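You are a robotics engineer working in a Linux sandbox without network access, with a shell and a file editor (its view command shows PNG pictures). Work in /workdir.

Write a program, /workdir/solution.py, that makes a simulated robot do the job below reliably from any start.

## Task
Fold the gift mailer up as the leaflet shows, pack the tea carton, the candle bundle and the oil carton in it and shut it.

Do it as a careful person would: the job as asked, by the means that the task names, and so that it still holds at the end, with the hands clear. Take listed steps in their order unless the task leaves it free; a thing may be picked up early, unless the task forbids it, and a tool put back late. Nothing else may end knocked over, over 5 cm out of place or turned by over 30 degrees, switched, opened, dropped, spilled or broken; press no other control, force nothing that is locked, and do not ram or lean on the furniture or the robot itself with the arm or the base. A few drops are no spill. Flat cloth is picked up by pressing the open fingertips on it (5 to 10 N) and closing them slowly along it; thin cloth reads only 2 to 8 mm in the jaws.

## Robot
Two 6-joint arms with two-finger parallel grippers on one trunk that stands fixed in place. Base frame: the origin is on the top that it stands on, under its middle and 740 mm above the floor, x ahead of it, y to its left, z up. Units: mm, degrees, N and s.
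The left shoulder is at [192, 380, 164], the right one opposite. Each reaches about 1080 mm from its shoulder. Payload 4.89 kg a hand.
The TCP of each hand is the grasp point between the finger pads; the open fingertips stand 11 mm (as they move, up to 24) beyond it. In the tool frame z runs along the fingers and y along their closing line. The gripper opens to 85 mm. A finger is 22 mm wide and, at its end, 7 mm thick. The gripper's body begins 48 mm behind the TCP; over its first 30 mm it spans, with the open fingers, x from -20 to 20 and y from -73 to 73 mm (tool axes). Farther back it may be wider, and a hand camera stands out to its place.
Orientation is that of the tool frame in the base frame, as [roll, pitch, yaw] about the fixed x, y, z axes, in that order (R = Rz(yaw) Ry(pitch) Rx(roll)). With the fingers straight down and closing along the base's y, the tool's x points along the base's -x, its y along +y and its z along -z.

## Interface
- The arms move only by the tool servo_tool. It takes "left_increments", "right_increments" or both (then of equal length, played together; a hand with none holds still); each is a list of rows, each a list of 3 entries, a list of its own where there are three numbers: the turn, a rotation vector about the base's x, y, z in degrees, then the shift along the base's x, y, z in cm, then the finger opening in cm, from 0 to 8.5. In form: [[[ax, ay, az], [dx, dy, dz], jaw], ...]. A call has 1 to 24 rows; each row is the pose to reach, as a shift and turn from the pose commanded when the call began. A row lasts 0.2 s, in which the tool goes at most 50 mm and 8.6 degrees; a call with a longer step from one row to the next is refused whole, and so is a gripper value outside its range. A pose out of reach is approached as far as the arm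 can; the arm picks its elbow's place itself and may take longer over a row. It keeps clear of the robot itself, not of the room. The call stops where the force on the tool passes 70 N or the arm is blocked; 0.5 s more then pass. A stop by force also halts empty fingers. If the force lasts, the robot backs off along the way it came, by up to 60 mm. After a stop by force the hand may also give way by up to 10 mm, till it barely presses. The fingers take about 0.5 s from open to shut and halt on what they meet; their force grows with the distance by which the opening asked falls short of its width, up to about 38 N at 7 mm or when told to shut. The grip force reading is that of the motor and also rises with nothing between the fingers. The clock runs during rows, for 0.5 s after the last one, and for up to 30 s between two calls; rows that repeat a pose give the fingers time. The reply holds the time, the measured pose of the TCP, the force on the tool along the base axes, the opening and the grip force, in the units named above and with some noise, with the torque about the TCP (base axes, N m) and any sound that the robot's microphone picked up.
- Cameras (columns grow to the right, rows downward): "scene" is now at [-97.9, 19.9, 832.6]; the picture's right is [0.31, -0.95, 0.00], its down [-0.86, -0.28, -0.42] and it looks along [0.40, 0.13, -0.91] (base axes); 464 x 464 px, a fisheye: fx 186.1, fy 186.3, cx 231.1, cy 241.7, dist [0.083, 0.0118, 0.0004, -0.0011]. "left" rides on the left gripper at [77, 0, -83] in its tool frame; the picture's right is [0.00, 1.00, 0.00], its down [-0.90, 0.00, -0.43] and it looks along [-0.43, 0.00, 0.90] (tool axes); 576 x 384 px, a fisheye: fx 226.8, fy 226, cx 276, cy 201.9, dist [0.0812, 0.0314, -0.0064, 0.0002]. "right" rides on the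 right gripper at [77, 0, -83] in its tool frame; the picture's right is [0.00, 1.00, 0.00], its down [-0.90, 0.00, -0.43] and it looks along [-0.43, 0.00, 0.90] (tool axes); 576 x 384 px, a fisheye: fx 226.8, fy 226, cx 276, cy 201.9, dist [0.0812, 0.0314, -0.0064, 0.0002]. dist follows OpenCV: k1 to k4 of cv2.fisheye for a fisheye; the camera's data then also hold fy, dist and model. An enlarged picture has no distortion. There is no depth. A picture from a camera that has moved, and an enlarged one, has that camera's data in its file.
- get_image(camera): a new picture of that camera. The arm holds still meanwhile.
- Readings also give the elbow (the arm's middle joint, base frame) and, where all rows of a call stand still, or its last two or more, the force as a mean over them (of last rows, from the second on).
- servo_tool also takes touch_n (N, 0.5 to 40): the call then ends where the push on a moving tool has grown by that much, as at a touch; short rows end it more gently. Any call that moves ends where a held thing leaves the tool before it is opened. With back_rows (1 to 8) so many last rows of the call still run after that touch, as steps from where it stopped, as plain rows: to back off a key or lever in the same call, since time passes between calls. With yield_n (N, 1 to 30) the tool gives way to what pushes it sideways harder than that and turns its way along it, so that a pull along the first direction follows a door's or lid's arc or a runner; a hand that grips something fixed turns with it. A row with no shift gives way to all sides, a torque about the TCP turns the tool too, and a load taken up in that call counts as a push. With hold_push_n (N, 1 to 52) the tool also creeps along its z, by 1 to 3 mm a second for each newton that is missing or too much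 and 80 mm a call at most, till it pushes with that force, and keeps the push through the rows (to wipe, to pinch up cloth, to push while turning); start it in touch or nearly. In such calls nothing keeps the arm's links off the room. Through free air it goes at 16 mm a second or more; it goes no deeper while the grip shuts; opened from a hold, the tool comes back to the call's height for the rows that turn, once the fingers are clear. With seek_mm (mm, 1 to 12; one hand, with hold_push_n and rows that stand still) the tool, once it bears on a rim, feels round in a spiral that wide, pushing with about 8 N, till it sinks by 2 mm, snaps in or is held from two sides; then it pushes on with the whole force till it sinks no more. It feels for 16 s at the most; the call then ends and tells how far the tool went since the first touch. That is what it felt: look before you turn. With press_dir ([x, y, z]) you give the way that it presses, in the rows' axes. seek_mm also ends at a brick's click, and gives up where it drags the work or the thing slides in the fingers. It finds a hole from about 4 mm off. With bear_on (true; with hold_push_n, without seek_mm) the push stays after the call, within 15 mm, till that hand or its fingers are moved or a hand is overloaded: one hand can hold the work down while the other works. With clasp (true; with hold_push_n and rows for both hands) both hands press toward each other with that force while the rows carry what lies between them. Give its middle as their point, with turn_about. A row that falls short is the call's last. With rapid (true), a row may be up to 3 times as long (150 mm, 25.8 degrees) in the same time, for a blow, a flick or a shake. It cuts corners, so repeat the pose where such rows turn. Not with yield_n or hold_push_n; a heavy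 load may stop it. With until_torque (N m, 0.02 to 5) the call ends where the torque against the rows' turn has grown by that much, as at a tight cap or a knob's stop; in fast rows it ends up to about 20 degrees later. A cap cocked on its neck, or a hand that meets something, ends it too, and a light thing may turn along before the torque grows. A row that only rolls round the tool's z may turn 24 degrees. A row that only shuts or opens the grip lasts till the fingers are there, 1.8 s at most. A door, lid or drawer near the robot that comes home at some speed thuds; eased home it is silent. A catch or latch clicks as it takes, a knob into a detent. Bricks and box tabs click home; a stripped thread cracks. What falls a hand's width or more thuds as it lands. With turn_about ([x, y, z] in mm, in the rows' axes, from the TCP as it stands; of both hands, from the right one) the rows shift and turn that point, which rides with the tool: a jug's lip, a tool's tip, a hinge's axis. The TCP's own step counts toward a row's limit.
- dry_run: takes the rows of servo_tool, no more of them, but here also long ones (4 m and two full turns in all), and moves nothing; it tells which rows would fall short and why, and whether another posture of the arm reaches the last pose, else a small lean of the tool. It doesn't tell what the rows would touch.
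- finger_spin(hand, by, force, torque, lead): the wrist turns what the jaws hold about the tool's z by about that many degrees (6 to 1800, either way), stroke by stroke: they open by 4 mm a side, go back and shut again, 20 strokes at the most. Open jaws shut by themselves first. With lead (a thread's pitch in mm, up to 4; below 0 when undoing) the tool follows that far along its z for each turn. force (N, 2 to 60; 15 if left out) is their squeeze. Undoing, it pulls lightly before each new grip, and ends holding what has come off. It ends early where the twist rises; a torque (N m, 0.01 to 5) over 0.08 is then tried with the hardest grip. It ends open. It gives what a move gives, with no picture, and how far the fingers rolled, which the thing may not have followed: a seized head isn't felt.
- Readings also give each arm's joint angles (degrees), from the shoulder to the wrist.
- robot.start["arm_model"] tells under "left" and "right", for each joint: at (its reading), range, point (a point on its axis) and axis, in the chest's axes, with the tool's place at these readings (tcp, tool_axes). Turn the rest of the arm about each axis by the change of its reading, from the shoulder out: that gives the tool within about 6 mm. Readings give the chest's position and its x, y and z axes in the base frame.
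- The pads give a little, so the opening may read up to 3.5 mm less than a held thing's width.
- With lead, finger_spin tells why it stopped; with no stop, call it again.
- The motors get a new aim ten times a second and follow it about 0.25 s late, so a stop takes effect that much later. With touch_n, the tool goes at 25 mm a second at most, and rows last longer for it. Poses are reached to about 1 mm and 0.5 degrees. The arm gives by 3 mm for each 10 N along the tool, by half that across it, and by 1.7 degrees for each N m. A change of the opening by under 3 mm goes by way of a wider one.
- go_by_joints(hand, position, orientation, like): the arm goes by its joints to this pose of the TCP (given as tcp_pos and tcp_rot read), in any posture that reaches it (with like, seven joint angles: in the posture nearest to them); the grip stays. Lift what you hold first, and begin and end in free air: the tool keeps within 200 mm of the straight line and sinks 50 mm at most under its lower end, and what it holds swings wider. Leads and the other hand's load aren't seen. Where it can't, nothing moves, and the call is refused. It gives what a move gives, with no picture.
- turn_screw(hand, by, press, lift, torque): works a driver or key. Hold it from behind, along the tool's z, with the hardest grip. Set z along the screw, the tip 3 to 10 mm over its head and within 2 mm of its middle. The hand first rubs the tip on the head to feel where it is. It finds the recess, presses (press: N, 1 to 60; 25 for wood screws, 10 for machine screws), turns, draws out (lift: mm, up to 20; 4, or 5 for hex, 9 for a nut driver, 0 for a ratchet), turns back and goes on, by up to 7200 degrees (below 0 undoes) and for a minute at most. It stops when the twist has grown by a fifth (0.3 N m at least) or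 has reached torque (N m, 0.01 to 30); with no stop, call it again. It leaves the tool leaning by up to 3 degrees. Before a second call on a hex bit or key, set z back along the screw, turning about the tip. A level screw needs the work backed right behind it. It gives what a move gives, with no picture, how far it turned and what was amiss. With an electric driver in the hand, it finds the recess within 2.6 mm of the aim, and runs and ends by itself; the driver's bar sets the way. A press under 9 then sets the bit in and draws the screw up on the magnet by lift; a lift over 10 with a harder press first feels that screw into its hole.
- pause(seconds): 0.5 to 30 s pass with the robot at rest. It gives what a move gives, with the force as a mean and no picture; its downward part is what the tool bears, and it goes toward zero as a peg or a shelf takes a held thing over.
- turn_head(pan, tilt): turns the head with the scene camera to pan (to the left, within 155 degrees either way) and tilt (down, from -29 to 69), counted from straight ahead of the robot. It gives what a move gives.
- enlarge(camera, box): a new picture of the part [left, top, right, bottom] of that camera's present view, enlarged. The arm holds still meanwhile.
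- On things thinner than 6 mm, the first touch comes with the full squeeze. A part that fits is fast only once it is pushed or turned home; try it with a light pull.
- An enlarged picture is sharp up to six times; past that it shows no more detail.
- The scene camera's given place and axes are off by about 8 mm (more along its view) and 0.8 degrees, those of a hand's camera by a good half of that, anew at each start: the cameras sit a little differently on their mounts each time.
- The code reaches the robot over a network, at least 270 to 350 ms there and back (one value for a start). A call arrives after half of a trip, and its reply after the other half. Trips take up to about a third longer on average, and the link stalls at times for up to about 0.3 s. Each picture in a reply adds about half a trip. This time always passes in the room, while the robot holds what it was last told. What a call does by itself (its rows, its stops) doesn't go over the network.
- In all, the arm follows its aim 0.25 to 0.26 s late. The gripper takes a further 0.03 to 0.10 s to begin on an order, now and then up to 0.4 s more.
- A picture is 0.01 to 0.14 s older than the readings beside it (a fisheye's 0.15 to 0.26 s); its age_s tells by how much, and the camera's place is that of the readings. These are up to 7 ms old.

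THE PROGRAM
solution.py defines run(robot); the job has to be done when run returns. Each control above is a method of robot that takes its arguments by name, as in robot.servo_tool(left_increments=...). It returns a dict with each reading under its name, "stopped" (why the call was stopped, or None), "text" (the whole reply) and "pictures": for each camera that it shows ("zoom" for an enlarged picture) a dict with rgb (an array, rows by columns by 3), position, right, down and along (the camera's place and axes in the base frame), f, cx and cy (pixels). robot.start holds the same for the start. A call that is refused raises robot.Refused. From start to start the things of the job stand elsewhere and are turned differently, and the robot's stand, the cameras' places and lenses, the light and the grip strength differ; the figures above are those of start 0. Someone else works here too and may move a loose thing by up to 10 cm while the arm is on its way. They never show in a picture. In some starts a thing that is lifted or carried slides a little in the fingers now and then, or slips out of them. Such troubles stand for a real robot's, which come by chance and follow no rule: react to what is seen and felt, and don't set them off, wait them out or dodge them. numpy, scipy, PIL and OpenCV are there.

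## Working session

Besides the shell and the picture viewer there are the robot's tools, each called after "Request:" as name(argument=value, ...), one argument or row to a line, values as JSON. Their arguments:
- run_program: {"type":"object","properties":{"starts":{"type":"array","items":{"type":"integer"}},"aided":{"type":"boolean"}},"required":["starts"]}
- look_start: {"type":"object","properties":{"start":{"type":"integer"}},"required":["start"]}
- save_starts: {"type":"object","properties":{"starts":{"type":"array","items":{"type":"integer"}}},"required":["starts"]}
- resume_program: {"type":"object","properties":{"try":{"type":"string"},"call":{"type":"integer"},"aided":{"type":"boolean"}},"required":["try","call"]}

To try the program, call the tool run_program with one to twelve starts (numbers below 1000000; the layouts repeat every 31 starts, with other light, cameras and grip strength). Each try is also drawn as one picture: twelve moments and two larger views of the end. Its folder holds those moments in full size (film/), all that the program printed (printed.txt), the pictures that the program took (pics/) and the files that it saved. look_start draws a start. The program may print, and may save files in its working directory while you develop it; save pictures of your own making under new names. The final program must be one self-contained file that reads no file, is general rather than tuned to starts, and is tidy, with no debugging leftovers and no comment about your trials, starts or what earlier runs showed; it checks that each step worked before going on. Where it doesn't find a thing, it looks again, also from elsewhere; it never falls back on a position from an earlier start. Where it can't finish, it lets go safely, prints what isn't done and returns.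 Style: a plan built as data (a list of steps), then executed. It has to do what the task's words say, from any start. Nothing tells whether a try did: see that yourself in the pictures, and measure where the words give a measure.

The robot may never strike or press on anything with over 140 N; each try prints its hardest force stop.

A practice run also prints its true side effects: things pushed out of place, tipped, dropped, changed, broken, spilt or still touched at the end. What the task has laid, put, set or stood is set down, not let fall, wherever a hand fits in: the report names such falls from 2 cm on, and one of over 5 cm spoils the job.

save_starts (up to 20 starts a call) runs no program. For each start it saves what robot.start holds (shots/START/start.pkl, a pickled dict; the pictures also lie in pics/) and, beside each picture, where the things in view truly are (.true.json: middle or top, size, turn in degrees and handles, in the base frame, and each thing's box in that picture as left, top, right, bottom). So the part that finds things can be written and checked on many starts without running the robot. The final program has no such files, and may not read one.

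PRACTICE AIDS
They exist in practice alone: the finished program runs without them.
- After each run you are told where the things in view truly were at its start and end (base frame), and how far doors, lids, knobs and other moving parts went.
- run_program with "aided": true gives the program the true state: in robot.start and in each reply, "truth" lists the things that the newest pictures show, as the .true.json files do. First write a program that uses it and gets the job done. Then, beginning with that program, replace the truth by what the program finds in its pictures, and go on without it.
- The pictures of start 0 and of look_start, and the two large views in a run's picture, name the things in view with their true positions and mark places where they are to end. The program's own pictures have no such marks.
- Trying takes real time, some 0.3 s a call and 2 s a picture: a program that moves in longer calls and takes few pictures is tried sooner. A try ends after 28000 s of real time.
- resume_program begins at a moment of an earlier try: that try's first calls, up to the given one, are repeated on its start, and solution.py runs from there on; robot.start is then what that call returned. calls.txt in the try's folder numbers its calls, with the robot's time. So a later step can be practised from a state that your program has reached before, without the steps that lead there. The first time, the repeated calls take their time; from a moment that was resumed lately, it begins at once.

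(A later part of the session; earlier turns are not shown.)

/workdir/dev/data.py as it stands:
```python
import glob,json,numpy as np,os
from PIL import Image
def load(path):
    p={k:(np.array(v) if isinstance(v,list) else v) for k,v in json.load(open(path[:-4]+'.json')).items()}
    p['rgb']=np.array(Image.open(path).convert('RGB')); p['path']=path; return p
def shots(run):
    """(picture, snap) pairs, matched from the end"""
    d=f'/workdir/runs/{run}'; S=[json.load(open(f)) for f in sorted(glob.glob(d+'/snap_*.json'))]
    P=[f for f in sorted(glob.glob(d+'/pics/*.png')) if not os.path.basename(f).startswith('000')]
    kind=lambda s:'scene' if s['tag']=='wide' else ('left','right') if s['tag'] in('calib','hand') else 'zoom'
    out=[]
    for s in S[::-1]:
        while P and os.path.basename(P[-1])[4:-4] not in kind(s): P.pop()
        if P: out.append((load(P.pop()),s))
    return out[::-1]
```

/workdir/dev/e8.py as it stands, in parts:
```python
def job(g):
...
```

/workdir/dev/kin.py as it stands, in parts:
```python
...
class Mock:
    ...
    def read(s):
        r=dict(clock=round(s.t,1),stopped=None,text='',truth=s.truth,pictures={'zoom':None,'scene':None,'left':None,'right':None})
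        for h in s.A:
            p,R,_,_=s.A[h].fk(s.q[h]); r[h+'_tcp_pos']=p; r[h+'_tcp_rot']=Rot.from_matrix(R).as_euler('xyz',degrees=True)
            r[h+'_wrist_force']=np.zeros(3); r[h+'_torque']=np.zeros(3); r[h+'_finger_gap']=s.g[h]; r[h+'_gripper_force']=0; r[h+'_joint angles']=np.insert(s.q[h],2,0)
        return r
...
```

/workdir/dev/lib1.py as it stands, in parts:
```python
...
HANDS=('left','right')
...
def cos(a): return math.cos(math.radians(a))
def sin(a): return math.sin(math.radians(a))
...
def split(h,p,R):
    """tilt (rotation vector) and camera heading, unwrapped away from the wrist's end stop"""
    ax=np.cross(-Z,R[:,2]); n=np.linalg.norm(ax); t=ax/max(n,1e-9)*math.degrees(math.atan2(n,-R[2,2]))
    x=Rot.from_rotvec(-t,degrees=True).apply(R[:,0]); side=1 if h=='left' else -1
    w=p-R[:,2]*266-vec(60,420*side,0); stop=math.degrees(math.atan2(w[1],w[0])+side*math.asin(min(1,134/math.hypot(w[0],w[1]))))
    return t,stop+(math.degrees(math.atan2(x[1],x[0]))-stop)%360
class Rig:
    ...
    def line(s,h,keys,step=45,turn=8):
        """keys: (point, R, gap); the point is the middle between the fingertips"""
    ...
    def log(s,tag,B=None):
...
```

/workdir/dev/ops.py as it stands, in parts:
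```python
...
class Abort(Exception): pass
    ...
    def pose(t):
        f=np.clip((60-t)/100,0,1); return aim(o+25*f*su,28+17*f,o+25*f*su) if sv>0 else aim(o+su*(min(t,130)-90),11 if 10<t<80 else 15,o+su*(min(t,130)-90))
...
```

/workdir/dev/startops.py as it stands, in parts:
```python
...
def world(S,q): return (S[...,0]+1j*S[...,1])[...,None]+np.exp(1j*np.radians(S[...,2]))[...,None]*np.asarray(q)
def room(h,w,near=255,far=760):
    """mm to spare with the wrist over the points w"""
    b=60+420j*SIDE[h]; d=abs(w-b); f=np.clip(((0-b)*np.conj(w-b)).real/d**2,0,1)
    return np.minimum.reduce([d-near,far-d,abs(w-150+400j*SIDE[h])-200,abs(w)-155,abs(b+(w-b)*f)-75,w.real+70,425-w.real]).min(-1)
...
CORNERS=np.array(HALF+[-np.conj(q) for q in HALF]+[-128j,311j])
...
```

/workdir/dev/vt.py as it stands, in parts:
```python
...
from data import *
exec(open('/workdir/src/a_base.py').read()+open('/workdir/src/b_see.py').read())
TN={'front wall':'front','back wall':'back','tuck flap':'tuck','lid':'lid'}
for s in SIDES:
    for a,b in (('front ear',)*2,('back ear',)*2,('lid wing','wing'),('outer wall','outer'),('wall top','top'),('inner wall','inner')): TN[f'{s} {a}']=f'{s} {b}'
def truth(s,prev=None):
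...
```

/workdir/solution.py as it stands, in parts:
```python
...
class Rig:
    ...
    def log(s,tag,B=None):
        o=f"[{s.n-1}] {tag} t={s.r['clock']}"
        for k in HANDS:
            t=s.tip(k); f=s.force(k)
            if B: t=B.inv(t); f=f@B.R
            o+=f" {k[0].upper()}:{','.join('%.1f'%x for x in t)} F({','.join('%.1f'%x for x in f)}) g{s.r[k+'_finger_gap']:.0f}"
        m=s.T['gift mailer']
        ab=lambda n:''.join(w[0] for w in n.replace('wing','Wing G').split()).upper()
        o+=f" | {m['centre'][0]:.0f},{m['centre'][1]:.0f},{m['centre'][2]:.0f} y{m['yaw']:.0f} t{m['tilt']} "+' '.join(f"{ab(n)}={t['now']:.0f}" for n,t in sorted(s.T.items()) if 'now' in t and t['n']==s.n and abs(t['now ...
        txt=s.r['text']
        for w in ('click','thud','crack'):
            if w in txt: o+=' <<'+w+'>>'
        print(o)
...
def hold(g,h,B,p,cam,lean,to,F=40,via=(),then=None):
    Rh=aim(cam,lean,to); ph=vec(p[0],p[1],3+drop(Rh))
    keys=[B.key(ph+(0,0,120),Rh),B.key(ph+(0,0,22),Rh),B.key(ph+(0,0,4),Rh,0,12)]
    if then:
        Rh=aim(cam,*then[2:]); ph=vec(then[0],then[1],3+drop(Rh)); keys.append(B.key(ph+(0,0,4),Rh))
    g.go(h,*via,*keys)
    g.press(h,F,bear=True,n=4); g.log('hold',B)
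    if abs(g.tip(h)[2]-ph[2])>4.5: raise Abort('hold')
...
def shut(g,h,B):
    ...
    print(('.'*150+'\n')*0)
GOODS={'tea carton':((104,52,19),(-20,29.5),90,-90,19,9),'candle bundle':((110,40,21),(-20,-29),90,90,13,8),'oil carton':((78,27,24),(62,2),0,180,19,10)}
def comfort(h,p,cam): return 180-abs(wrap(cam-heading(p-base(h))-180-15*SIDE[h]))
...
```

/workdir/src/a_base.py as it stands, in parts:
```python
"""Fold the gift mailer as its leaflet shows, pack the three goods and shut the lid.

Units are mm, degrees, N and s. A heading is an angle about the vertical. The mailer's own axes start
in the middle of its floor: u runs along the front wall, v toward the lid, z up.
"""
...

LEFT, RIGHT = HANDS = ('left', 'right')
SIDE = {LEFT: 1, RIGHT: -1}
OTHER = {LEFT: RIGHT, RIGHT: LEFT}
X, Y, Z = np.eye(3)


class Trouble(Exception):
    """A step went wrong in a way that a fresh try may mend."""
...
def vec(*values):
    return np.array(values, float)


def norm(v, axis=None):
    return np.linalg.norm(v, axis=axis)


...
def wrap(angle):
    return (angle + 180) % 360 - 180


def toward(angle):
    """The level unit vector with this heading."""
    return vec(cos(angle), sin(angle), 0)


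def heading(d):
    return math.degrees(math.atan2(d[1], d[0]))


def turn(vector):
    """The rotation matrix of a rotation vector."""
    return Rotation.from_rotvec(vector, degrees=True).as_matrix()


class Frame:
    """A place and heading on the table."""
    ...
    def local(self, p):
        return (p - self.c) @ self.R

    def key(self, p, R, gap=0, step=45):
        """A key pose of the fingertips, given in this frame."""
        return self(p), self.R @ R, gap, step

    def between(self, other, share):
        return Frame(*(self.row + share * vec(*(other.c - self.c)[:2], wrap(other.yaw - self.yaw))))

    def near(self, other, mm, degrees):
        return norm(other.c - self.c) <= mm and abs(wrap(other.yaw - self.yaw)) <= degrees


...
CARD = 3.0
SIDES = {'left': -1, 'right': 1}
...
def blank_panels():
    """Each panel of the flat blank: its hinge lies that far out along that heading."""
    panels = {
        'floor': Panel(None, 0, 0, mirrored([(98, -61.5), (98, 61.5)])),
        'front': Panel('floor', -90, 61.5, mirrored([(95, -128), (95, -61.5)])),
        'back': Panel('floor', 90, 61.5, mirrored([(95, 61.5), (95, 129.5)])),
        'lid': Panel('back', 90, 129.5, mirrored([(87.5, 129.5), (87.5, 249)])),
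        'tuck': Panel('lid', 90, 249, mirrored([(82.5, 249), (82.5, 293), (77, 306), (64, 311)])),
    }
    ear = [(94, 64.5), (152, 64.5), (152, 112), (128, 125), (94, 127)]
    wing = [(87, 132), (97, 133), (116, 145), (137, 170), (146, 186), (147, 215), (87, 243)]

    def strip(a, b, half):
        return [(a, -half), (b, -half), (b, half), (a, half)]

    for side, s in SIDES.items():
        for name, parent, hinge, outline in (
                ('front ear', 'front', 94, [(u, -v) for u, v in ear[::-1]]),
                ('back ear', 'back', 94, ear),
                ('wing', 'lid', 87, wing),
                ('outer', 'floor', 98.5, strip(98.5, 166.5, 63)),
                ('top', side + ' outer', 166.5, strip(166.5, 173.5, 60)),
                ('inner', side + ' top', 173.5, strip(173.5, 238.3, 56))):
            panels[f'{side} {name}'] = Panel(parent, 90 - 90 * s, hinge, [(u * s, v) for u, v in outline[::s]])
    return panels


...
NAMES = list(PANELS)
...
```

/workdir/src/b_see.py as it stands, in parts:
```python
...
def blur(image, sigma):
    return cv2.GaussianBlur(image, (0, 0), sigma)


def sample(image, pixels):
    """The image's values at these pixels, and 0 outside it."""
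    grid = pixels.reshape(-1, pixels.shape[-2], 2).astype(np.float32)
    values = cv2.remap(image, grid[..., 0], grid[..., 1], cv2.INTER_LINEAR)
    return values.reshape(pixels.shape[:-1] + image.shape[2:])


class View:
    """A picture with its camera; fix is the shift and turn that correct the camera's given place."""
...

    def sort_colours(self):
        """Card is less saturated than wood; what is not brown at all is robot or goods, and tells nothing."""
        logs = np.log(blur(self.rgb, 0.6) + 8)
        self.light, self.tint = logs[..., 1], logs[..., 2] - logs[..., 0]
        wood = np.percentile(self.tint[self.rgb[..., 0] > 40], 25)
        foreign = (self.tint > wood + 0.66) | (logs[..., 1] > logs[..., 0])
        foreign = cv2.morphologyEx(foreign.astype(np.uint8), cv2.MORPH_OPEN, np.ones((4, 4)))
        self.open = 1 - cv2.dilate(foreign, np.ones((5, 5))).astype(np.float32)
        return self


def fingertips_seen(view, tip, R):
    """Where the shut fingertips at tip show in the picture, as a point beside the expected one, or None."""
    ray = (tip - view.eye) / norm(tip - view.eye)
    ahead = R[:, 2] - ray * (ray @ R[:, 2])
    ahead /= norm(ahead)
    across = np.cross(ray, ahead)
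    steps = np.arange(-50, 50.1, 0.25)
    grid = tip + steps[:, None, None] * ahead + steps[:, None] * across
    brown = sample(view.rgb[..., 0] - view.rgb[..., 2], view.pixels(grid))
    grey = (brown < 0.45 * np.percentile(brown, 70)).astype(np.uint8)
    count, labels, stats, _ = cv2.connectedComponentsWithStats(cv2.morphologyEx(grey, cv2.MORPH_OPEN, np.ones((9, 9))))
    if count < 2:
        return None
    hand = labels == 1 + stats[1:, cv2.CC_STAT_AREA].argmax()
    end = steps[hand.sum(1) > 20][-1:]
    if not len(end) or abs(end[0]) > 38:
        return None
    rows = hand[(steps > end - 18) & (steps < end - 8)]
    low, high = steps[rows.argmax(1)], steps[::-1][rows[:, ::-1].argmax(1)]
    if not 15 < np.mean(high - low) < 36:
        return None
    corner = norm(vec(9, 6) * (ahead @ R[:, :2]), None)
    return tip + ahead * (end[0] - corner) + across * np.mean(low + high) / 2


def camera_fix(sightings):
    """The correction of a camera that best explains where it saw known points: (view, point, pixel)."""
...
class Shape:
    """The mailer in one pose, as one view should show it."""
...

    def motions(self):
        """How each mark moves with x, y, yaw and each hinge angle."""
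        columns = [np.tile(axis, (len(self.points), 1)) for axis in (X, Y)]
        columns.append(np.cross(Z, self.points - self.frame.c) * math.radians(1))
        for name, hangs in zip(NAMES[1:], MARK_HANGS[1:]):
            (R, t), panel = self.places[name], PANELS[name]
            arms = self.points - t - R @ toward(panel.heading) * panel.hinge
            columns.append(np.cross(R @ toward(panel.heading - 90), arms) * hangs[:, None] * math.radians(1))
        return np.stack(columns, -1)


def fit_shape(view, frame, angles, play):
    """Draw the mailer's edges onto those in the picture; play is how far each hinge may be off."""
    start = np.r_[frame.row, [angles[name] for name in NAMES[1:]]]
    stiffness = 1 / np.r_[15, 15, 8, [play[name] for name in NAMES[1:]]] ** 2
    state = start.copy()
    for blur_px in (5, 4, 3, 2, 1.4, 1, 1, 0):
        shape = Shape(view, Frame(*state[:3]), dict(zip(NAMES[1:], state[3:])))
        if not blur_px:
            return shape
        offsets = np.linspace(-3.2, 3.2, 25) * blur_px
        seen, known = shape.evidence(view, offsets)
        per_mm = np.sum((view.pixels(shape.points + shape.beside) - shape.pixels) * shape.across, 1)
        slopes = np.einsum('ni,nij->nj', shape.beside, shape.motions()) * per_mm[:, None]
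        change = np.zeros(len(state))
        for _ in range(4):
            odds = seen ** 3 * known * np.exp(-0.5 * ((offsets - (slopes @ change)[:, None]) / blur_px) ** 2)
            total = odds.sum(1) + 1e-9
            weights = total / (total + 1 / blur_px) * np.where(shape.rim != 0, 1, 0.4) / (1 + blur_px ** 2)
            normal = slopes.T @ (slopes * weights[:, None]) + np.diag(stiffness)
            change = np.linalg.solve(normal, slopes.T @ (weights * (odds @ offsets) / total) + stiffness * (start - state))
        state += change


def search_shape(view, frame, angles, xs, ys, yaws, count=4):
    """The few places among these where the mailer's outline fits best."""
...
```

```bash
cd /workdir; python3 - <<'E'
s=open('src/a_base.py').read()
s=s.replace('''LEFT, RIGHT = HANDS = ('left', 'right')
SIDE = {LEFT: 1, RIGHT: -1}
OTHER = {LEFT: RIGHT, RIGHT: LEFT}
X, Y, Z = np.eye(3)
''','''LEFT, RIGHT = 'left', 'right'
X, Y, Z = np.eye(3)

# A pose of the point between the fingertips, the gap between them, and the mm per row on the way there.
Key = namedtuple('Key', 'tip R gap step', defaults=(0, 45))
''')
s=s.replace("return self(p), self.R @ R, gap, step","return Key(self(p), self.R @ R, gap, step)")
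s=s.replace('''def toward(angle):''','''def ramp(value, start, end):
    """0 at start, 1 at end."""
    return float(np.clip((value - start) / (end - start), 0, 1))


def toward(angle):''')
open('src/a_base.py','w').write(s)
s=open('src/b_see.py').read()
s=s.replace('''    def sort_colours(self):''','''    def from_above(self, xs, ys, z):
        """A grid of points at this height, and the logarithms of the colours seen there."""
        grid = np.stack(np.meshgrid(xs, ys, [z], indexing='ij'), -1)[:, :, 0]
        return grid, np.log(sample(blur(self.rgb, 0.6), self.pixels(grid)) + 8)

    def sort_colours(self):''')
s=s.replace("norm(vec(9, 6) * (ahead @ R[:, :2]), None)","norm(vec(9, 6) * (ahead @ R[:, :2]))")
s=s.replace('''    def motions(self):''','''    def trust(self, view):
        """The share of the outline that the picture shows where it should be."""
        merit = self.merit(view)[self.rim != 0]
        return np.sum(merit > 0) / (np.count_nonzero(merit) + 3)

    def motions(self):''')
s=s.replace('''def fit_shape(view, frame, angles, play):
    """Draw the mailer's edges onto those in the picture; play is how far each hinge may be off."""
    start = np.r_[frame.row, [angles[name] for name in NAMES[1:]]]
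    stiffness = 1 / np.r_[15, 15, 8, [play[name] for name in NAMES[1:]]] ** 2
''','''def fit_shape(view, frame, angles):
    """Draw the mailer's edges onto those in the picture; creased hinges may give a little."""
    start = np.r_[frame.row, [angles[name] for name in NAMES[1:]]]
    stiffness = 1 / np.r_[15, 15, 8, np.where(start[3:], 4, 0.7)] ** 2
''')
s+='''
class Clutter:
    """Where the blank may not go: at the leaflet and the walls, and farther out to the side than it lay."""
    CELLS = np.arange(-900, 901, 5.)

    def __init__(self, view, outline):
        grid, logs = view.from_above(self.CELLS, self.CELLS, 0)
        x, y = grid[..., 0], grid[..., 1]
        red, blue = logs[..., 0], logs[..., 2]
        table = (abs(x - 250) < 130) & (abs(y) < 350)
        paper = (blue - red > np.percentile((blue - red)[table], 30) + 0.45) & (red > np.median(red[table]) - 0.9)
        off_robot = ((x > 370) | (x < -60) & (abs(y) > 60)) & (abs(y) < 440)
        blocked = (paper & off_robot).astype(np.uint8)
        for operation, size in ((cv2.MORPH_OPEN, 2), (cv2.MORPH_CLOSE, 25), (cv2.MORPH_OPEN, 9)):
            blocked = cv2.morphologyEx(blocked, operation, np.ones((size, size)))
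        outmost = max(outline.imag, key=abs)
        self.side = LEFT if outmost > 0 else RIGHT
        blocked[(y / outmost > 1 + 25 / abs(outmost)) & (abs(x - 200) < 220) & (abs(y) > 380)] = 1
        self.room = 5 * (cv2.distanceTransform(1 - blocked, cv2.DIST_L2, 5)
                         - cv2.distanceTransform(blocked, cv2.DIST_L2, 5))

    def clearance(self, points):
        """The least distance to it of each row of points x + iy."""
        i, j = (np.clip(np.rint(part / 5).astype(int) + 180, 0, 360) for part in (points.real, points.imag))
        return self.room[i, j].min(-1)


def green(red, green, blue):
    return green - np.maximum(red, blue) > 0.14


def purple(red, green, blue):
    return (blue - green > 0.2) & (red - green > 0.07)


def yellow(red, green, blue):
    brown = red - blue > 0.3
    return (2 * green - red - blue > np.median((2 * green - red - blue)[brown]) + 0.36) & (red > green)


def find_item(view, item, middle, half, ground):
    """Where an item lies on the ground within half of middle, and by how many mm its outline is off; or None."""
    level = ground + item.size[2] / 2
    span = np.arange(-half, half, 1.25)
    grid, logs = view.from_above(middle[0] + span, middle[1] + span, level)
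    mask = cv2.morphologyEx(item.colour(*np.moveaxis(logs, -1, 0)).astype(np.uint8), cv2.MORPH_OPEN, np.ones((4, 4)))
    count, labels = cv2.connectedComponents(cv2.dilate(mask, np.ones((item.bridge, item.bridge))))
    ways = np.array([toward(angle)[:2] for angle in range(0, 360, 10)])
    signs = np.array([(a, b, c) for a in (-1, 1) for b in (-1, 1) for c in (-1, 1)])
    found = []
    for label in range(1, count):
        points = grid[(labels == label) & (mask > 0)][:, :2]
        if not 0.15 < len(points) * 1.25 ** 2 / (item.size[0] * item.size[1]) < 2.5:
            continue
        centre, sides, angle = cv2.minAreaRect(points.astype(np.float32))
        extents = (points @ ways.T).max(0)

        def misfit(state):
            corners = Frame(*state[:3])(signs * item.size * (0.5, 0.5, item.edges) + Z * level) - view.eye
            seen = view.eye + corners * (level - view.eye[2]) / corners[:, 2:]
            return np.r_[(seen[:, :2] @ ways.T).max(0) + state[3] - extents, state[3]]

        result = least_squares(misfit, [*centre, angle + 90 * (sides[0] < sides[1]), 0], loss='soft_l1')
        found.append((Frame(*result.x[:3]), math.sqrt(np.mean(result.fun ** 2))))
    return min(found, key=lambda item: item[1], default=None)
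'''
open('src/b_see.py','w').write(s)
E
cat > src/c_arms.py <<'E'

# ---------------------------------------------------------------- the arms

WRIST = 266


def aim(camera, lean=0, to=0):
    """The tool pointing down with its camera at one heading, then leaned with its wrist toward another."""
    x = toward(camera)
    return turn(toward(to + 90) * lean) @ np.column_stack([x, np.cross(-Z, x), -Z])


def tip_length(gap):
    """How far the fingertips stand beyond the TCP."""
    return float(np.interp(gap, [0, 10, 20, 30, 45, 60, 72, 85], [23.9, 24.1, 24, 23.4, 21.7, 19, 15.7, 11]))


def behind(point, way, R):
    """The middle of the shut fingertips when their corner that leads along way is at point."""
    return point - sum(np.sign(axis @ way) * half * axis
                       for axis, half in ((R[:, 0], 11), (R[:, 1], 7)) if abs(axis @ way) > 0.02)


def droop(R, gap=0):
    """How far the lowest corner of leaning fingertips hangs below their middle."""
    x, y, z = abs(R[2])
    return 11 * x + (3.5 + gap / 2) * y + 3.5 * (math.hypot(y, z) - z)


class Rig:
    """The robot and its newest readings."""

    def __init__(self, robot):
        self.robot, self.reading, self.clicks = robot, robot.start, 0
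        self.hands = {LEFT: Hand(self, LEFT, 1), RIGHT: Hand(self, RIGHT, -1)}

    def call(self, control, **arguments):
        try:
            self.reading = getattr(self.robot, control)(**arguments)
        except self.robot.Refused as refusal:
            raise Trouble(f'{control} was refused: {refusal}') from refusal
        self.clicks += str(self.reading.get('heard')).count('click')
        return self.reading

    def pause(self, seconds):
        self.call('pause', seconds=seconds)

    def picture(self, camera):
        return self.call('get_image', camera=camera)['pictures'][camera]

    def play(self, paths, **options):
        """Send hands along their rows. After a stop, tell why and how many rows were done."""
        count = max(map(len, paths.values()))
        for first in range(0, count, 24):
            numbers = range(first, min(count, first + 24))
            rows = {hand: [path[min(i, len(path) - 1)] for i in numbers] for hand, path in paths.items()}
            why = self.call('servo_tool', **options, **{
                hand.name + '_increments': [hand.increment(*row) for row in rows[hand]] for hand in rows})['stopped']
            for hand in rows:
                hand.tcp, hand.R, hand.gap = rows[hand][-1]
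                if why or any(name.startswith(hand.name + ' hand out of reach') for name in self.reading):
                    hand.believe()
                elif 'hold_push_n' in options:
                    hand.tcp = hand.measured()[0]
                elif numbers.stop == count and norm(hand.force) < 1.2:
                    hand.believe(0.5)
            if why and ('passed its limit' in why or 'blocked' in why):
                raise Trouble(why.split(';')[0])
            if why:
                row = re.search(r'row (\d+)', why)
                return why, first + (int(row.group(1)) - 1 if row else len(numbers) - 1)
        return None, count

    def travel(self, goals, height):
        """Move hands together through free air."""
        paths = {hand: hand.rows(hand.route(goal, height)) for hand, goal in goals.items()}
        if paths:
            self.play(paths)


class Hand:
    """One arm, steered by key poses of its fingertips; tcp, R and gap are what it was last told."""

    def __init__(self, rig, name, side):
        self.rig, self.name, self.side = rig, name, side
        self.base = vec(60, 420 * side, 0)
        self.park = Key(vec(350, 790 * side, 300), aim(180))
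        self.tcp, self.R = self.measured()
        self.gap = self.opening

    @property
    def other(self):
        return self.rig.hands[RIGHT if self.name == LEFT else LEFT]

    @property
    def force(self):
        return np.array(self.rig.reading[self.name + '_wrist_force'])

    @property
    def opening(self):
        return float(np.clip(self.rig.reading[self.name + '_finger_gap'], 0, 85))

    @property
    def tip(self):
        tcp, R = self.measured()
        return tcp + R[:, 2] * tip_length(self.opening)

    @property
    def here(self):
        return Key(self.tcp + self.R[:, 2] * tip_length(self.gap), self.R, self.gap)

    def measured(self):
        tcp, angles = (self.rig.reading[self.name + part] for part in ('_tcp_pos', '_tcp_rot'))
        return np.array(tcp, float), Rotation.from_euler('xyz', angles, degrees=True).as_matrix()

    def believe(self, share=1):
        """Take the measured pose for the commanded one, wholly or in part."""
        tcp, R = self.measured()
        share = 1 if norm(tcp - self.tcp) > 5 else share
        self.tcp = self.tcp + (tcp - self.tcp) * share
        self.R = turn(Rotation.from_matrix(R @ self.R.T).as_rotvec(degrees=True) * share) @ self.R

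    def increment(self, tcp, R, gap):
        rotation = Rotation.from_matrix(R @ self.R.T).as_rotvec(degrees=True)
        return [rotation.round(3).tolist(), ((tcp - self.tcp) / 10).round(3).tolist(), round(float(gap) / 10, 3)]

    def posture(self, key):
        """The tilt of the tool and the heading of its camera, counted so as not to cross the wrist's end stop."""
        axis = np.cross(-Z, key.R[:, 2])
        tilt = axis / max(norm(axis), 1e-9) * math.degrees(math.atan2(norm(axis), -key.R[2, 2]))
        stop = self.end_stop(key.tip - key.R[:, 2] * WRIST)
        return np.r_[tilt, stop + (heading(turn(-tilt) @ key.R[:, 0]) - stop) % 360]

    def end_stop(self, wrist):
        out = (wrist - self.base)[:2]
        return heading(out) + self.side * math.degrees(math.asin(min(1, 134 / norm(out))))

    def ease(self, key):
        """How many degrees the wrist is from its end stop in this pose."""
        return 180 - abs(self.posture(key)[3] - self.end_stop(key.tip - key.R[:, 2] * WRIST) - 180)

    def rows(self, keys, degrees=8):
        """The rows (TCP, orientation, gap) that lead through these keys."""
        rows, last = [], self.here
        for key in keys:
            start = self.posture(last)
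            change = self.posture(key) - start
            shift = key.tip - last.tip
            count = math.ceil(max(
                0.5, norm(shift - (key.R - last.R)[:, 2] * 24) / 46, norm(shift) / key.step - 1e-6,
                norm(change) / degrees + abs(change[3]) * norm(change[:3]) / 2000, abs(key.gap - last.gap) / 30))
            for share in np.arange(1, count + 1) / count:
                posture, gap = start + change * share, last.gap + (key.gap - last.gap) * share
                R = turn(posture[:3]) @ aim(posture[3])
                rows.append((last.tip + shift * share - R[:, 2] * tip_length(gap), R, gap))
            last = key
        return rows

    def route(self, goal, height, radius=350):
        """Keys that lead to the goal round the arm's own base, at this height or more."""
        start = self.here
        keys = [start._replace(tip=vec(*start.tip[:2], min(110, height)))] if start.tip[2] < min(110, height) else []
        first, last = (key.tip - key.R[:, 2] * WRIST - self.base for key in (start, goal))
        for share in np.linspace(0, 1, int(norm((goal.tip - start.tip)[:2]) / 100) + 2):
            posture = self.posture(start) * (1 - share) + self.posture(goal) * share
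            R = turn(posture[:3]) @ aim(posture[3])
            out = toward(heading(first) * (1 - share) + heading(last) * share)
            tip = self.base + out * max(radius, norm((first + (last - first) * share)[:2])) + R[:, 2] * WRIST
            tip[2] = max(height, start.tip[2] + (goal.tip[2] - start.tip[2]) * share)
            keys.append(Key(tip, R, goal.gap if share else start.gap, goal.step))
        return keys + [goal]

    def go(self, *keys, degrees=8, holding=False, **options):
        """Move through these keys, and tell whether a touch ended it."""
        rows = self.rows(keys, degrees)
        for _ in range(6):
            why, done = self.rig.play({self: rows}, **options)
            if not why or 'left the tool' not in why:
                return bool(why)
            if holding:
                break
            tcp, R, gap = rows[done]
            self.gap = self.opening
            rows = self.rows([Key(tcp + R[:, 2] * tip_length(gap), R, gap)]) + rows[done + 1:]
        raise Trouble(f'the {self.name} hand lost its hold')

    def travel(self, goal, height=200):
        self.go(*self.route(goal, height))
        if norm(self.tip - goal.tip) > 12:
            raise Trouble(f'the {self.name} hand does not get there')

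    def lower(self, *keys):
        """Come down through what should be free air."""
        if self.go(*keys, touch_n=6) or norm(self.tip - keys[-1].tip) > 6:
            raise Trouble(f'something is in the way of the {self.name} hand')
        self.believe()

    def shift(self, by, rows=1, **options):
        here = self.here
        return self.go(*[here._replace(tip=here.tip + by * (i + 1) / rows) for i in range(rows)], **options)

    def press(self, force, rows, by=0 * Z, **options):
        """Press straight down."""
        self.shift(by, rows, hold_push_n=force, press_dir=[0, 0, -1], **options)

    def lift_off(self, height=120):
        here = self.here
        self.go(here._replace(tip=here.tip + Z * 20, step=10), here._replace(tip=here.tip + Z * height))

    def back_out(self):
        """Let go and draw the fingers out along their own line."""
        here = self.here
        if self.opening > 1.5 and self.opening > self.gap:
            here = Key(self.tip, here.R, min(85, self.opening + 10))
            self.go(here, here, here)
        if here.tip[2] < 150:
            clear = here.tip + Z * 4 - here.R[:, 2] * 40
            self.go(here._replace(tip=here.tip + Z * 4), here._replace(tip=clear, step=10),
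                    here._replace(tip=vec(*clear[:2], 190), step=25))
E
cat > src/d_job.py <<'E'

# ---------------------------------------------------------------- what the robot knows

# Poses in which the left fingertips stand out against the table; the right hand mirrors them.
SHOWN_FINGERS = [((330, 110, 35), 45, 90), ((200, 140, 35), 35, 15), ((330, 330, 35), 35, 0), ((300, 130, 200), 45, 90)]


class Job:
    """The robot, the mailer as last seen, and which hand holds it down."""

    def __init__(self, robot):
        self.rig = Rig(robot)
        self.hands = self.rig.hands
        self.fix, self.wide, self.clutter, self.site = np.zeros(6), None, None, None
        self.box, self.angles, self.holder = None, dict.fromkeys(NAMES[1:], 0), None
        self.last_seen = {}

    def park(self, *hands, height=300):
        self.rig.travel({hand: hand.park for hand in hands or self.hands.values()
                         if norm(hand.here.tip - hand.park.tip) > 30}, height)

    def withdraw(self):
        """Both hands let go, the one that holds the mailer down last."""
        holder, self.holder = self.holder, None
        for hand in sorted(self.hands.values(), key=lambda hand: bool(holder) and hand is holder[0]):
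            for move in (hand.back_out, partial(self.park, hand)):
                try:
                    move()
                except Trouble as trouble:
                    print(f'While withdrawing: {trouble}')

    def look_round(self, pan=0):
        self.rig.call('turn_head', pan=pan, tilt=65)
        self.wide = View(self.rig.picture('scene'), self.fix).sort_colours()

    def close_view(self, points, margin):
        """An enlarged picture of these points, with a margin in pixels."""
        pixels = self.wide.pixels(np.array(points))
        half = np.ptp(pixels, axis=0).max() / 2 + margin
        middle = np.clip((pixels.min(0) + pixels.max(0)) / 2, half, len(self.wide.rgb) - half)
        box = np.rint(np.r_[middle - half, middle + half]).astype(int).tolist()
        return View(self.rig.call('enlarge', camera='scene', box=box)['pictures']['zoom'], self.fix)

    def mailer_view(self, frame, states, margin):
        points = [Shape(self.wide, frame, {**self.angles, **state}).points for state in states]
        return self.close_view(np.vstack(points), margin).sort_colours()

    def best_fit(self, view, frames, states):
        fits = [(fit_shape(view, frame, {**self.angles, **state}), state) for frame in frames for state in states]
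        return max(fits, key=lambda fit: fit[0].merit(view).sum())

    def look(self, states=({},)):
        """Find the mailer again near where it was, and tell which of these states its hinges are in."""
        if self.box is None:
            return self.search(states)
        view = self.mailer_view(self.box, states, 8)
        shape, state = self.best_fit(view, [self.box], states)
        if shape.trust(view) < 0.78 or not shape.frame.near(self.box, 12, 5):
            view, (x, y, yaw), span = self.mailer_view(self.box, states, 28), self.box.row, np.arange(-125, 126, 5.)
            frames = [place for guess in (state, states[-1]) for place in search_shape(
                view, self.box, {**self.angles, **guess}, x + span, y + span, yaw + np.arange(-42, 43, 3), 2)]
            frame = self.best_fit(view, [shape.frame] + frames, [state, states[-1]])[0].frame
            view = self.mailer_view(frame, states, 8)
            shape, state = self.best_fit(view, [frame], states)
            if shape.trust(view) < 0.55:
                self.box = None
                raise Trouble('the mailer is not where it was')
        self.box = shape.frame
        self.angles.update(state)
        return state

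    def search(self, states):
        """Look for the mailer all over the table, with the head turned several ways if need be."""
        self.withdraw()
        for pan in (0, 30, -30):
            self.look_round(pan)
            frames = [place for state in (states[0], states[-1])[:len(states)] for place in search_shape(
                self.wide, Frame(200, 0, 0), {**self.angles, **state},
                np.arange(-60, 520, 10.), np.arange(-560, 561, 10.), np.arange(-180, 180, 4), 3)]
            for frame in frames:
                view = self.mailer_view(frame, states, 8)
                shape, _ = self.best_fit(view, [frame], states)
                if shape.trust(view) > 0.7:
                    self.box = shape.frame
                    if pan:
                        self.look_round()
                    return self.look(states)
        raise Trouble('the mailer is nowhere to be seen')

    def hover(self, hand, key, height=200):
        """Bring a hand to a key pose over the mailer, and make sure that the mailer has stayed."""
        before = self.box
        hand.travel(before.key(*key), height)
        self.look()
        if not self.box.near(before, 12, 6):
            raise Trouble('the mailer has moved')
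        return self.box


def survey(job):
    """Find the mailer, and what stands round it."""
    job.park(height=380)
    job.look()
    job.clutter = Clutter(job.wide, world(job.box.row, CORNERS))
    job.site = choose_site(job.clutter)


def calibrate(job):
    """Correct the scene camera's given place by where it sees the fingertips."""
    sightings = []
    for (x, y, z), lean, to in SHOWN_FINGERS:
        job.rig.travel({hand: Key(vec(x, y * hand.side, z), aim(180, lean, to * hand.side))
                        for hand in job.hands.values()}, 150)
        job.rig.pause(0.5)
        for hand in job.hands.values():
            view = job.close_view([hand.tip], 30)
            seen = fingertips_seen(view, hand.tip, hand.measured()[1])
            if seen is not None:
                sightings.append((view, hand.tip, view.pixels(seen)))
    job.park()
    fix, errors = camera_fix(sightings) if len(sightings) > 4 else (job.fix, np.zeros(0))
    if np.sum(errors < 2.5) < 5:
        raise Trouble('the fingertips are not seen well')
    job.fix = fix
    job.look_round()
    job.look()
E
```

```text
(no output)
```

```bash
cd /workdir; cat > /tmp/t4.py <<'E'
import numpy as np
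def clr(w,v0,tilt,under,rnd,extra=6,rise=0):
    g=w+extra; H=np.linspace(0,100,101); W=np.interp(H,[0,19,37,44,51,89,100],[g/2+7.5,g/2+7.5,g/2+13,g/2+27,g/2+31,66,60])
    t=np.radians(tilt); zc=3+rise+(w/2-rnd)*abs(np.sin(t))+under*np.cos(t)
    P=np.concatenate([np.c_[v0+H*np.sin(t)+s*W*np.cos(t),zc+H*np.cos(t)-s*W*np.sin(t)] for s in (-1,1)])
    low=P[:,1].min()-3
    if low<0: P[:,1]-=low
    def d(a,b):
        a,b=np.array(a,float),np.array(b,float); f=np.clip((P-a)@(b-a)/((b-a)@(b-a)),0,1); q=P-a-f[:,None]*(b-a); return np.linalg.norm(q,axis=1)
    f=d((-61,3),(-64,69.5)); f=np.where((P[:,1]<69.5)&(P[:,0]<-61-3*P[:,1]/68),-f,f)-1.5
    b=np.minimum(d((61,3),(65,69.4)),d((65,69.4),(128,170))); b=np.where(P[:,0]>np.interp(P[:,1],[3,69.4,170],[61,65,128]),-b,b)-1.5
    if f.min()<-1: f0=f.min()
    return round(f.min(),1),round(b.min(),1),round(low,1)
for tilt in (0,10,14,17,20,24):
    print(tilt,[clr(40,v,tilt,5.5,10) for v in (-32,-28,-22,-12,0)])
for tilt in (-15,-19,-22): print('tea',tilt,[clr(52,v,tilt,9,0) for v in (24,28,30)])
E
python3 /tmp/t4.py | sed 's/np.float64//g'
```

```text
0 [((-26.4), (36.5), (5.5)), ((-22.4), (32.7), (5.5)), ((-16.4), (27.0), (5.5)), ((-6.4), (17.5), (5.5)), ((5.0), (6.0), (5.5))]
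10 [((-13.5), (21.0), (1.9)), ((-9.5), (17.5), (1.9)), ((-3.5), (12.1), (1.9)), ((6.1), (3.3), (1.9)), ((18.0), (-7.3), (1.9))]
14 [((-8.3), (14.4), (0.4)), ((-4.3), (11.0), (0.4)), ((1.4), (5.9), (0.4)), ((11.0), (-2.7), (0.4)), ((22.7), (-12.9), (0.4))]
17 [((-4.5), (9.6), (-0.7)), ((-0.7), (6.2), (-0.7)), ((5.2), (1.1), (-0.7)), ((14.9), (-7.4), (-0.7)), ((26.6), (-17.5), (-0.7))]
20 [((-0.2), (5.1), (-1.8)), ((3.2), (1.7), (-1.8)), ((8.8), (-3.4), (-1.8)), ((18.7), (-11.9), (-1.8)), ((30.5), (-22.1), (-1.8))]
24 [((0.8), (-0.8), (-3.3)), ((4.7), (-4.2), (-3.3)), ((10.7), (-9.3), (-3.3)), ((20.7), (-17.8), (-3.3)), ((32.7), (-27.9), (-3.3))]
tea -15 [((6.9), (0.2), (6.0)), ((10.5), (-3.1), (6.0)), ((12.3), (-4.8), (6.0))]
tea -19 [((1.7), (2.7), (5.1)), ((5.2), (-1.3), (5.1)), ((7.0), (-3.3), (5.1))]
tea -22 [((-2.3), (3.6), (4.4)), ((1.2), (-0.4), (4.4)), ((2.9), (-2.4), (4.4))]
```

```bash
cd /workdir; python3 - <<'E'
s=open('src/b_see.py').read()
s=s.replace('''    """Where the blank may not go: at the leaflet and the walls, and farther out to the side than it lay."""''','''    """Where the blank may not go: the leaflet, the walls, and round the given points of the goods."""''')
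s=s.replace("def __init__(self, view, outline):","def __init__(self, view, goods):")
a=s.index("        outmost = max("); b=s.index("        self.room = 5")
s=s[:a]+'''        if len(goods):
            board = cv2.convexHull(np.rint(goods[:, 1::-1] / 5 + 180).astype(np.int32))
            cv2.polylines(cv2.fillConvexPoly(blocked, board, 1), [board], True, 1, 10)
'''+s[b:]
open('src/b_see.py','w').write(s)
s=open('src/d_job.py').read()
a=s.index("def survey(job)"); b=s.index("def calibrate")
s=s[:a]+s[b:]
s=s.replace('''    sightings = []
''','''    job.park(height=380)
    job.look_round()
    sightings = []
''').replace('''    job.look_round()
    job.look()
''','''    job.look_round()
''')
open('src/d_job.py','w').write(s)
E
cat > src/e_slide.py <<'E'

# ---------------------------------------------------------------- moving the mailer about
# The planner takes poses as rows (x, y, yaw) and points as complex numbers.

HALF_OUTLINE = [152 - 127j, 242 - 56j, 242 + 56j, 147 + 200j, 82 + 311j]
CORNERS = np.array(HALF_OUTLINE + [-p.conjugate() for p in HALF_OUTLINE] + [-128j, 311j])
# Points of the flat blank's edge, each with the heading along which a finger can push there.
PUSH_POINTS = [(30 - 128j, 90), (70 - 128j, 90), (110 - 127j, 90), (205 - 56j, 90), (205 + 56j, 270),
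               (152 - 92j, 180), (238 + 0j, 180), (152 + 92j, 180), (137 + 171j, 147), (146 + 200j, 180),
               (82 + 288j, 180), (117 + 229j, 245), (20 + 311j, 270), (60 + 311j, 270)]
PUSH_POINTS += [(-p.conjugate(), 180 - way) for p, way in PUSH_POINTS]
BLANK_MIDDLE, BLANK_SPREAD = 61j, 155

# Where the back wall is raised, where the rest is done, and the way from one to the other.
Site = namedtuple('Site', 'back route main')


def choose_site(clutter):
    ahead = np.arange(300, 600, 5.)
    free = min(ahead[clutter.clearance(ahead[:, None] + 1j * np.arange(-150, 151, 25)) <= 0], default=600)
    if free > 540:
        return Site(Frame(290, -15, 0), [], Frame(315, 0, -90))
    route = [Frame(370, 300, -30), Frame(330, 230, -70), Frame(262, 150, -90)]
    return Site(Frame(385, 320, 0), route, Frame(np.clip(free - 145, 255, 300), 0, -90))


def world(poses, points):
    return (poses[..., :1] + 1j * poses[..., 1:2]) + np.exp(1j * np.radians(poses[..., 2:])) * np.asarray(points)


def arm_room(side, wrists, near, far=760):
    """The mm to spare with the wrist of the arm on that side over these points."""
    base = 60 + 420j * side
    reach = abs(wrists - base)
    nearest_mast = base + (wrists - base) * np.clip((-base * np.conj(wrists - base)).real / reach ** 2, 0, 1)
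    return np.minimum.reduce([reach - near, far - reach, abs(wrists - 150 + 400j * side) - 200, abs(wrists) - 155,
                              abs(nearest_mast) - 75, wrists.real + 70, 425 - wrists.real]).min(-1)


def front_room(poses, clutter):
    """The mm to spare for raising the front wall with the blank in these poses."""
    def at(*points):
        return world(poses, points)

    wall, left_base = at(*[u + v for u in (-152, -76, 0, 76, 152) for v in (-128j, -61j, 0)]), 60 + 420j
    x, y, yaw = np.moveaxis(poses, -1, 0)
    return np.minimum.reduce([
        arm_room(-1, at(-30 - 140j, -30 - 61j), 300, 770), abs(at(150 + 50j, 70 - 61j) - left_base).min(-1) - 265,
        390 - at(-30 - 128j)[..., 0].real, abs(at(-107 - 135j, -107 - 61j)).min(-1) - 110,
        abs(wall).min(-1) - 75, abs(wall - left_base).min(-1) - 105, clutter.clearance(at(-150j)) - 50,
        x - 130, 370 - x, y + 40, (45 - abs(wrap(yaw - 10))) * 3])


def pushed(poses, point, way, lengths):
    """The poses after that point of the edge has been pushed by these lengths."""
    along = np.exp(1j * np.radians(way))
    bend = (np.conj(point - BLANK_MIDDLE) * along).imag / BLANK_SPREAD ** 2
    pole = BLANK_MIDDLE + 1j * along / bend
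    angles = np.sign(bend) * lengths / abs(point - pole)
    middles = world(poses, pole * (1 - np.exp(1j * angles)))
    return np.stack([middles.real, middles.imag, poses[..., 2:] + np.degrees(angles)], -1)


def plan_push(box, clutter):
    """The first of the few pushes that best bring the front wall within reach: hand, point, heading, length."""
    poses, firsts, costs = box.row[None], None, np.zeros(1)
    lengths = np.arange(0, 321, 32.)
    least = min(10, clutter.clearance(world(box.row, CORNERS)) - 5)
    best_cost, best = np.inf, None
    for depth in range(5):
        grown = []
        for number, (point, way) in enumerate(PUSH_POINTS):
            after = pushed(poses, point, way, lengths)
            along = np.exp(1j * np.radians(after[..., 2:] + way))
            finger = world(after, [point]) - 10 * along
            free = np.minimum.reduce([
                (clutter.clearance(world(after, CORNERS)) - least) * 2, clutter.clearance(finger) - 50,
                after[..., 0] + 20, 370 - world(after, [BLANK_MIDDLE])[..., 0].real])
            rooms = np.minimum.accumulate([np.minimum(free, arm_room(
                side, finger, np.where((along * np.conj(finger - 60 - 420j * side)).real > 0, 150, 275)))
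                for side in (1, -1)], 2)
            i, j = np.nonzero((rooms.max(0) > 0) & (lengths > 0))
            tightness = np.maximum(0, 30 - rooms.max(0)[i, j]) * (1.5 if depth else 0.7)
            first = firsts[i] if depth else np.c_[rooms.argmax(0)[i, j], np.full(len(j), number), j]
            grown.append((after[i, j], first, costs[i] + 40 + lengths[j] / 20 + tightness))
        poses, firsts, costs = (np.concatenate(part) for part in zip(*grown))
        if not len(poses):
            break
        short = np.maximum(0, 30 - front_room(poses, clutter))
        totals = costs + 1.5 * short + 10 * np.maximum(0, short - 25)
        if totals.min() < best_cost:
            best_cost, best = totals.min(), firsts[totals.argmin()]
        if best_cost < costs.min() + 40:
            break
        order = np.argsort(costs + 0.3 * np.hypot(poses[:, 0] - 250, poses[:, 1] - 220) + 0.5 * short)
        keep = order[np.sort(np.unique(np.round(poses[order] / (25, 25, 12)), axis=0, return_index=True)[1])][:1200]
        poses, firsts, costs = poses[keep], firsts[keep], costs[keep]
    if best is None:
        raise Trouble('no hand can push the blank')
    return (LEFT, RIGHT)[best[0]], *PUSH_POINTS[best[1]], lengths[best[2]]


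def push(job, name, point, way, length):
    """Push the flat blank at its edge with the shut fingertips."""
    hand, box, edge, along = job.hands[name], job.box, vec(point.real, point.imag, 0), toward(way)
    frames = [Frame(*row) for row in pushed(box.row, point, way, np.linspace(0, length, int(length / 20) + 1))]

    def comfort(camera):
        ease = min(hand.ease(frame.key(edge, aim(camera))) for frame in frames)
        from_mast = min(norm(frame(edge + toward(camera) * 80)) for frame in frames)
        return 4 * min(45, ease) + min(180, from_mast)

    camera = max(way, way + 180, key=comfort)

    def key(frame, back, z, step=45):
        out = frame(edge) - hand.base
        R = aim(camera, 32 * ramp(norm(out), 280, 152), heading(out) - frame.yaw)
        return frame.key(vec(*behind(edge - along * back, along, R)[:2], z + droop(R)), R, 0, step)

    job.park(hand.other)
    hand.travel(key(box, 16, 110), 130)
    hand.go(key(box, 16, 22))
    hand.lower(key(box, 16, 6, 12))
    hand.go(key(box, 14, 1.3, 3))
    for part in np.array_split(np.array(frames), int(length / 70) + 1):
        riding = hand.tip[2] - droop(hand.R) > 2.5 and hand.force[2] > 1.5
        if riding or hand.go(*[key(frame, 0, 1.3, 5) for frame in part], touch_n=6):
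            break
        job.box = part[-1]
    here = hand.here
    hand.go(here._replace(tip=here.tip - job.box.R @ along * 4 + Z * 8, step=6), here._replace(tip=here.tip + Z * 110))
    job.park(hand)


def bring_within_reach(job):
    for _ in range(10):
        if front_room(job.box.row, job.clutter) > 0:
            return
        push(job, *plan_push(job.box, job.clutter))
        job.look()
    raise Trouble('the blank does not come within reach')


def carry(job, name, u, frames):
    """Pinch the raised front wall and slide the mailer along these frames."""
    hand = job.hands[name]
    job.release()
    job.park(hand.other)

    def key(frame, z, gap, step=45):
        return frame.key((u, -62, z), aim(180), gap, step)

    box = job.hover(hand, ((u, -66, 130), aim(180), 50))
    hand.go(key(box, 90, 50))
    hand.lower(key(box, 36, 50, 25))
    hand.go(key(box, 36, 12), *[key(box, 36, 0)] * 3)
    keys = []
    for goal in frames:
        count = int(abs(wrap(goal.yaw - box.yaw)) / 15) + 1
        keys += [key(box.between(goal, (i + 1) / count), 36, 0, 22) for i in range(count)]
        box = goal
    job.box = box
    hand.go(*keys, degrees=5, holding=True)
    hand.go(key(box, 36, 12), key(box, 36, 45), key(box, 40, 45), key(box, 160, 45))
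    job.park(hand)
    job.look()


def to_back_site(job):
    goal, (x, y, yaw) = job.site.back, job.box.row
    if not job.box.near(goal, 20, 6):
        y = max(y, 260) if job.site.route else min(y, 150)
        halfway = [Frame(max(x, 200) if job.site.route else goal.c[0], y, wrap(yaw) / 2)]
        carry(job, LEFT, 70, halfway * (norm(job.box.c - goal.c) > 110) + [goal])
    if not job.box.near(goal, 20, 6):
        raise Trouble('the mailer did not follow the hand')


def to_main_site(job):
    goal = job.site.main
    if job.site.route and not job.box.near(goal, 150, 45):
        carry(job, LEFT, 70, job.site.route + [goal])
    if not job.box.near(goal, 15, 6):
        carry(job, RIGHT, 0, [goal])
    if not job.box.near(goal, 15, 6):
        raise Trouble('the mailer did not follow the hand')
E
cat > src/f_fold.py <<'E'

# ---------------------------------------------------------------- folding the walls

# A hand that holds the mailer down: the spot on its floor, the tool's pose, and a pose to lean into low down.
Hold = namedtuple('Hold', 'hand spot R tucked', defaults=(None,))
DWELL = 5


def hold_down(job, hold):
    if job.holder and job.holder[1] is hold:
        return
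    job.release()
    hand = job.hands[hold.hand]

    def key(spot, R, z, step=45):
        return Key(vec(*spot, CARD + droop(R) + z), R, 0, step)

    box = job.hover(hand, key(hold.spot, hold.R, 140), 220)
    hand.go(box.key(*key(hold.spot, hold.R, 85)))
    hand.lower(box.key(*key(hold.spot, hold.R, 6, 20)))
    last = box.key(*key(*(hold.tucked or (hold.spot, hold.R)), 4))
    hand.go(last)
    job.holder = hand, hold
    hand.press(40, 4, bear_on=True)
    if abs(hand.tip[2] + 4 - last.tip[2]) > 4.5 or hand.force[2] < 25:
        raise Trouble('the hand does not bear on the floor of the mailer')
    job.look()
    if not job.box.near(box, 10, 5):
        raise Trouble('the mailer has moved')


def leaning(box, out, camera, point, lean, skew=0, step=12):
    """The leading corner of the fingertips at this point, with the wrist leaning out along that heading."""
    R = aim(camera + skew, lean, out + skew)
    return box.key(behind(point, Z * 0.5 - toward(out), R), R, 0, step)


def behind_wall(box, out, camera, hinge, angle, radius, lean, step=12):
    """The fingertips against the outer face of a wall that stands at this angle."""
    R, face = aim(camera, lean, out), toward(out) * -sin(angle) + Z * cos(angle)
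    point = hinge + (toward(out) * cos(angle) + Z * sin(angle)) * radius - face * CARD / 2
    return box.key(behind(point, Z * 0.5 - toward(out) if angle <= 90 else face, R), R, 0, step)


def lift_edge(box, hand, edge, out, camera, radius, top, force=9):
    """Push on the edge of a flat flap and lift it by friction, so that it stays up far enough to get under it."""
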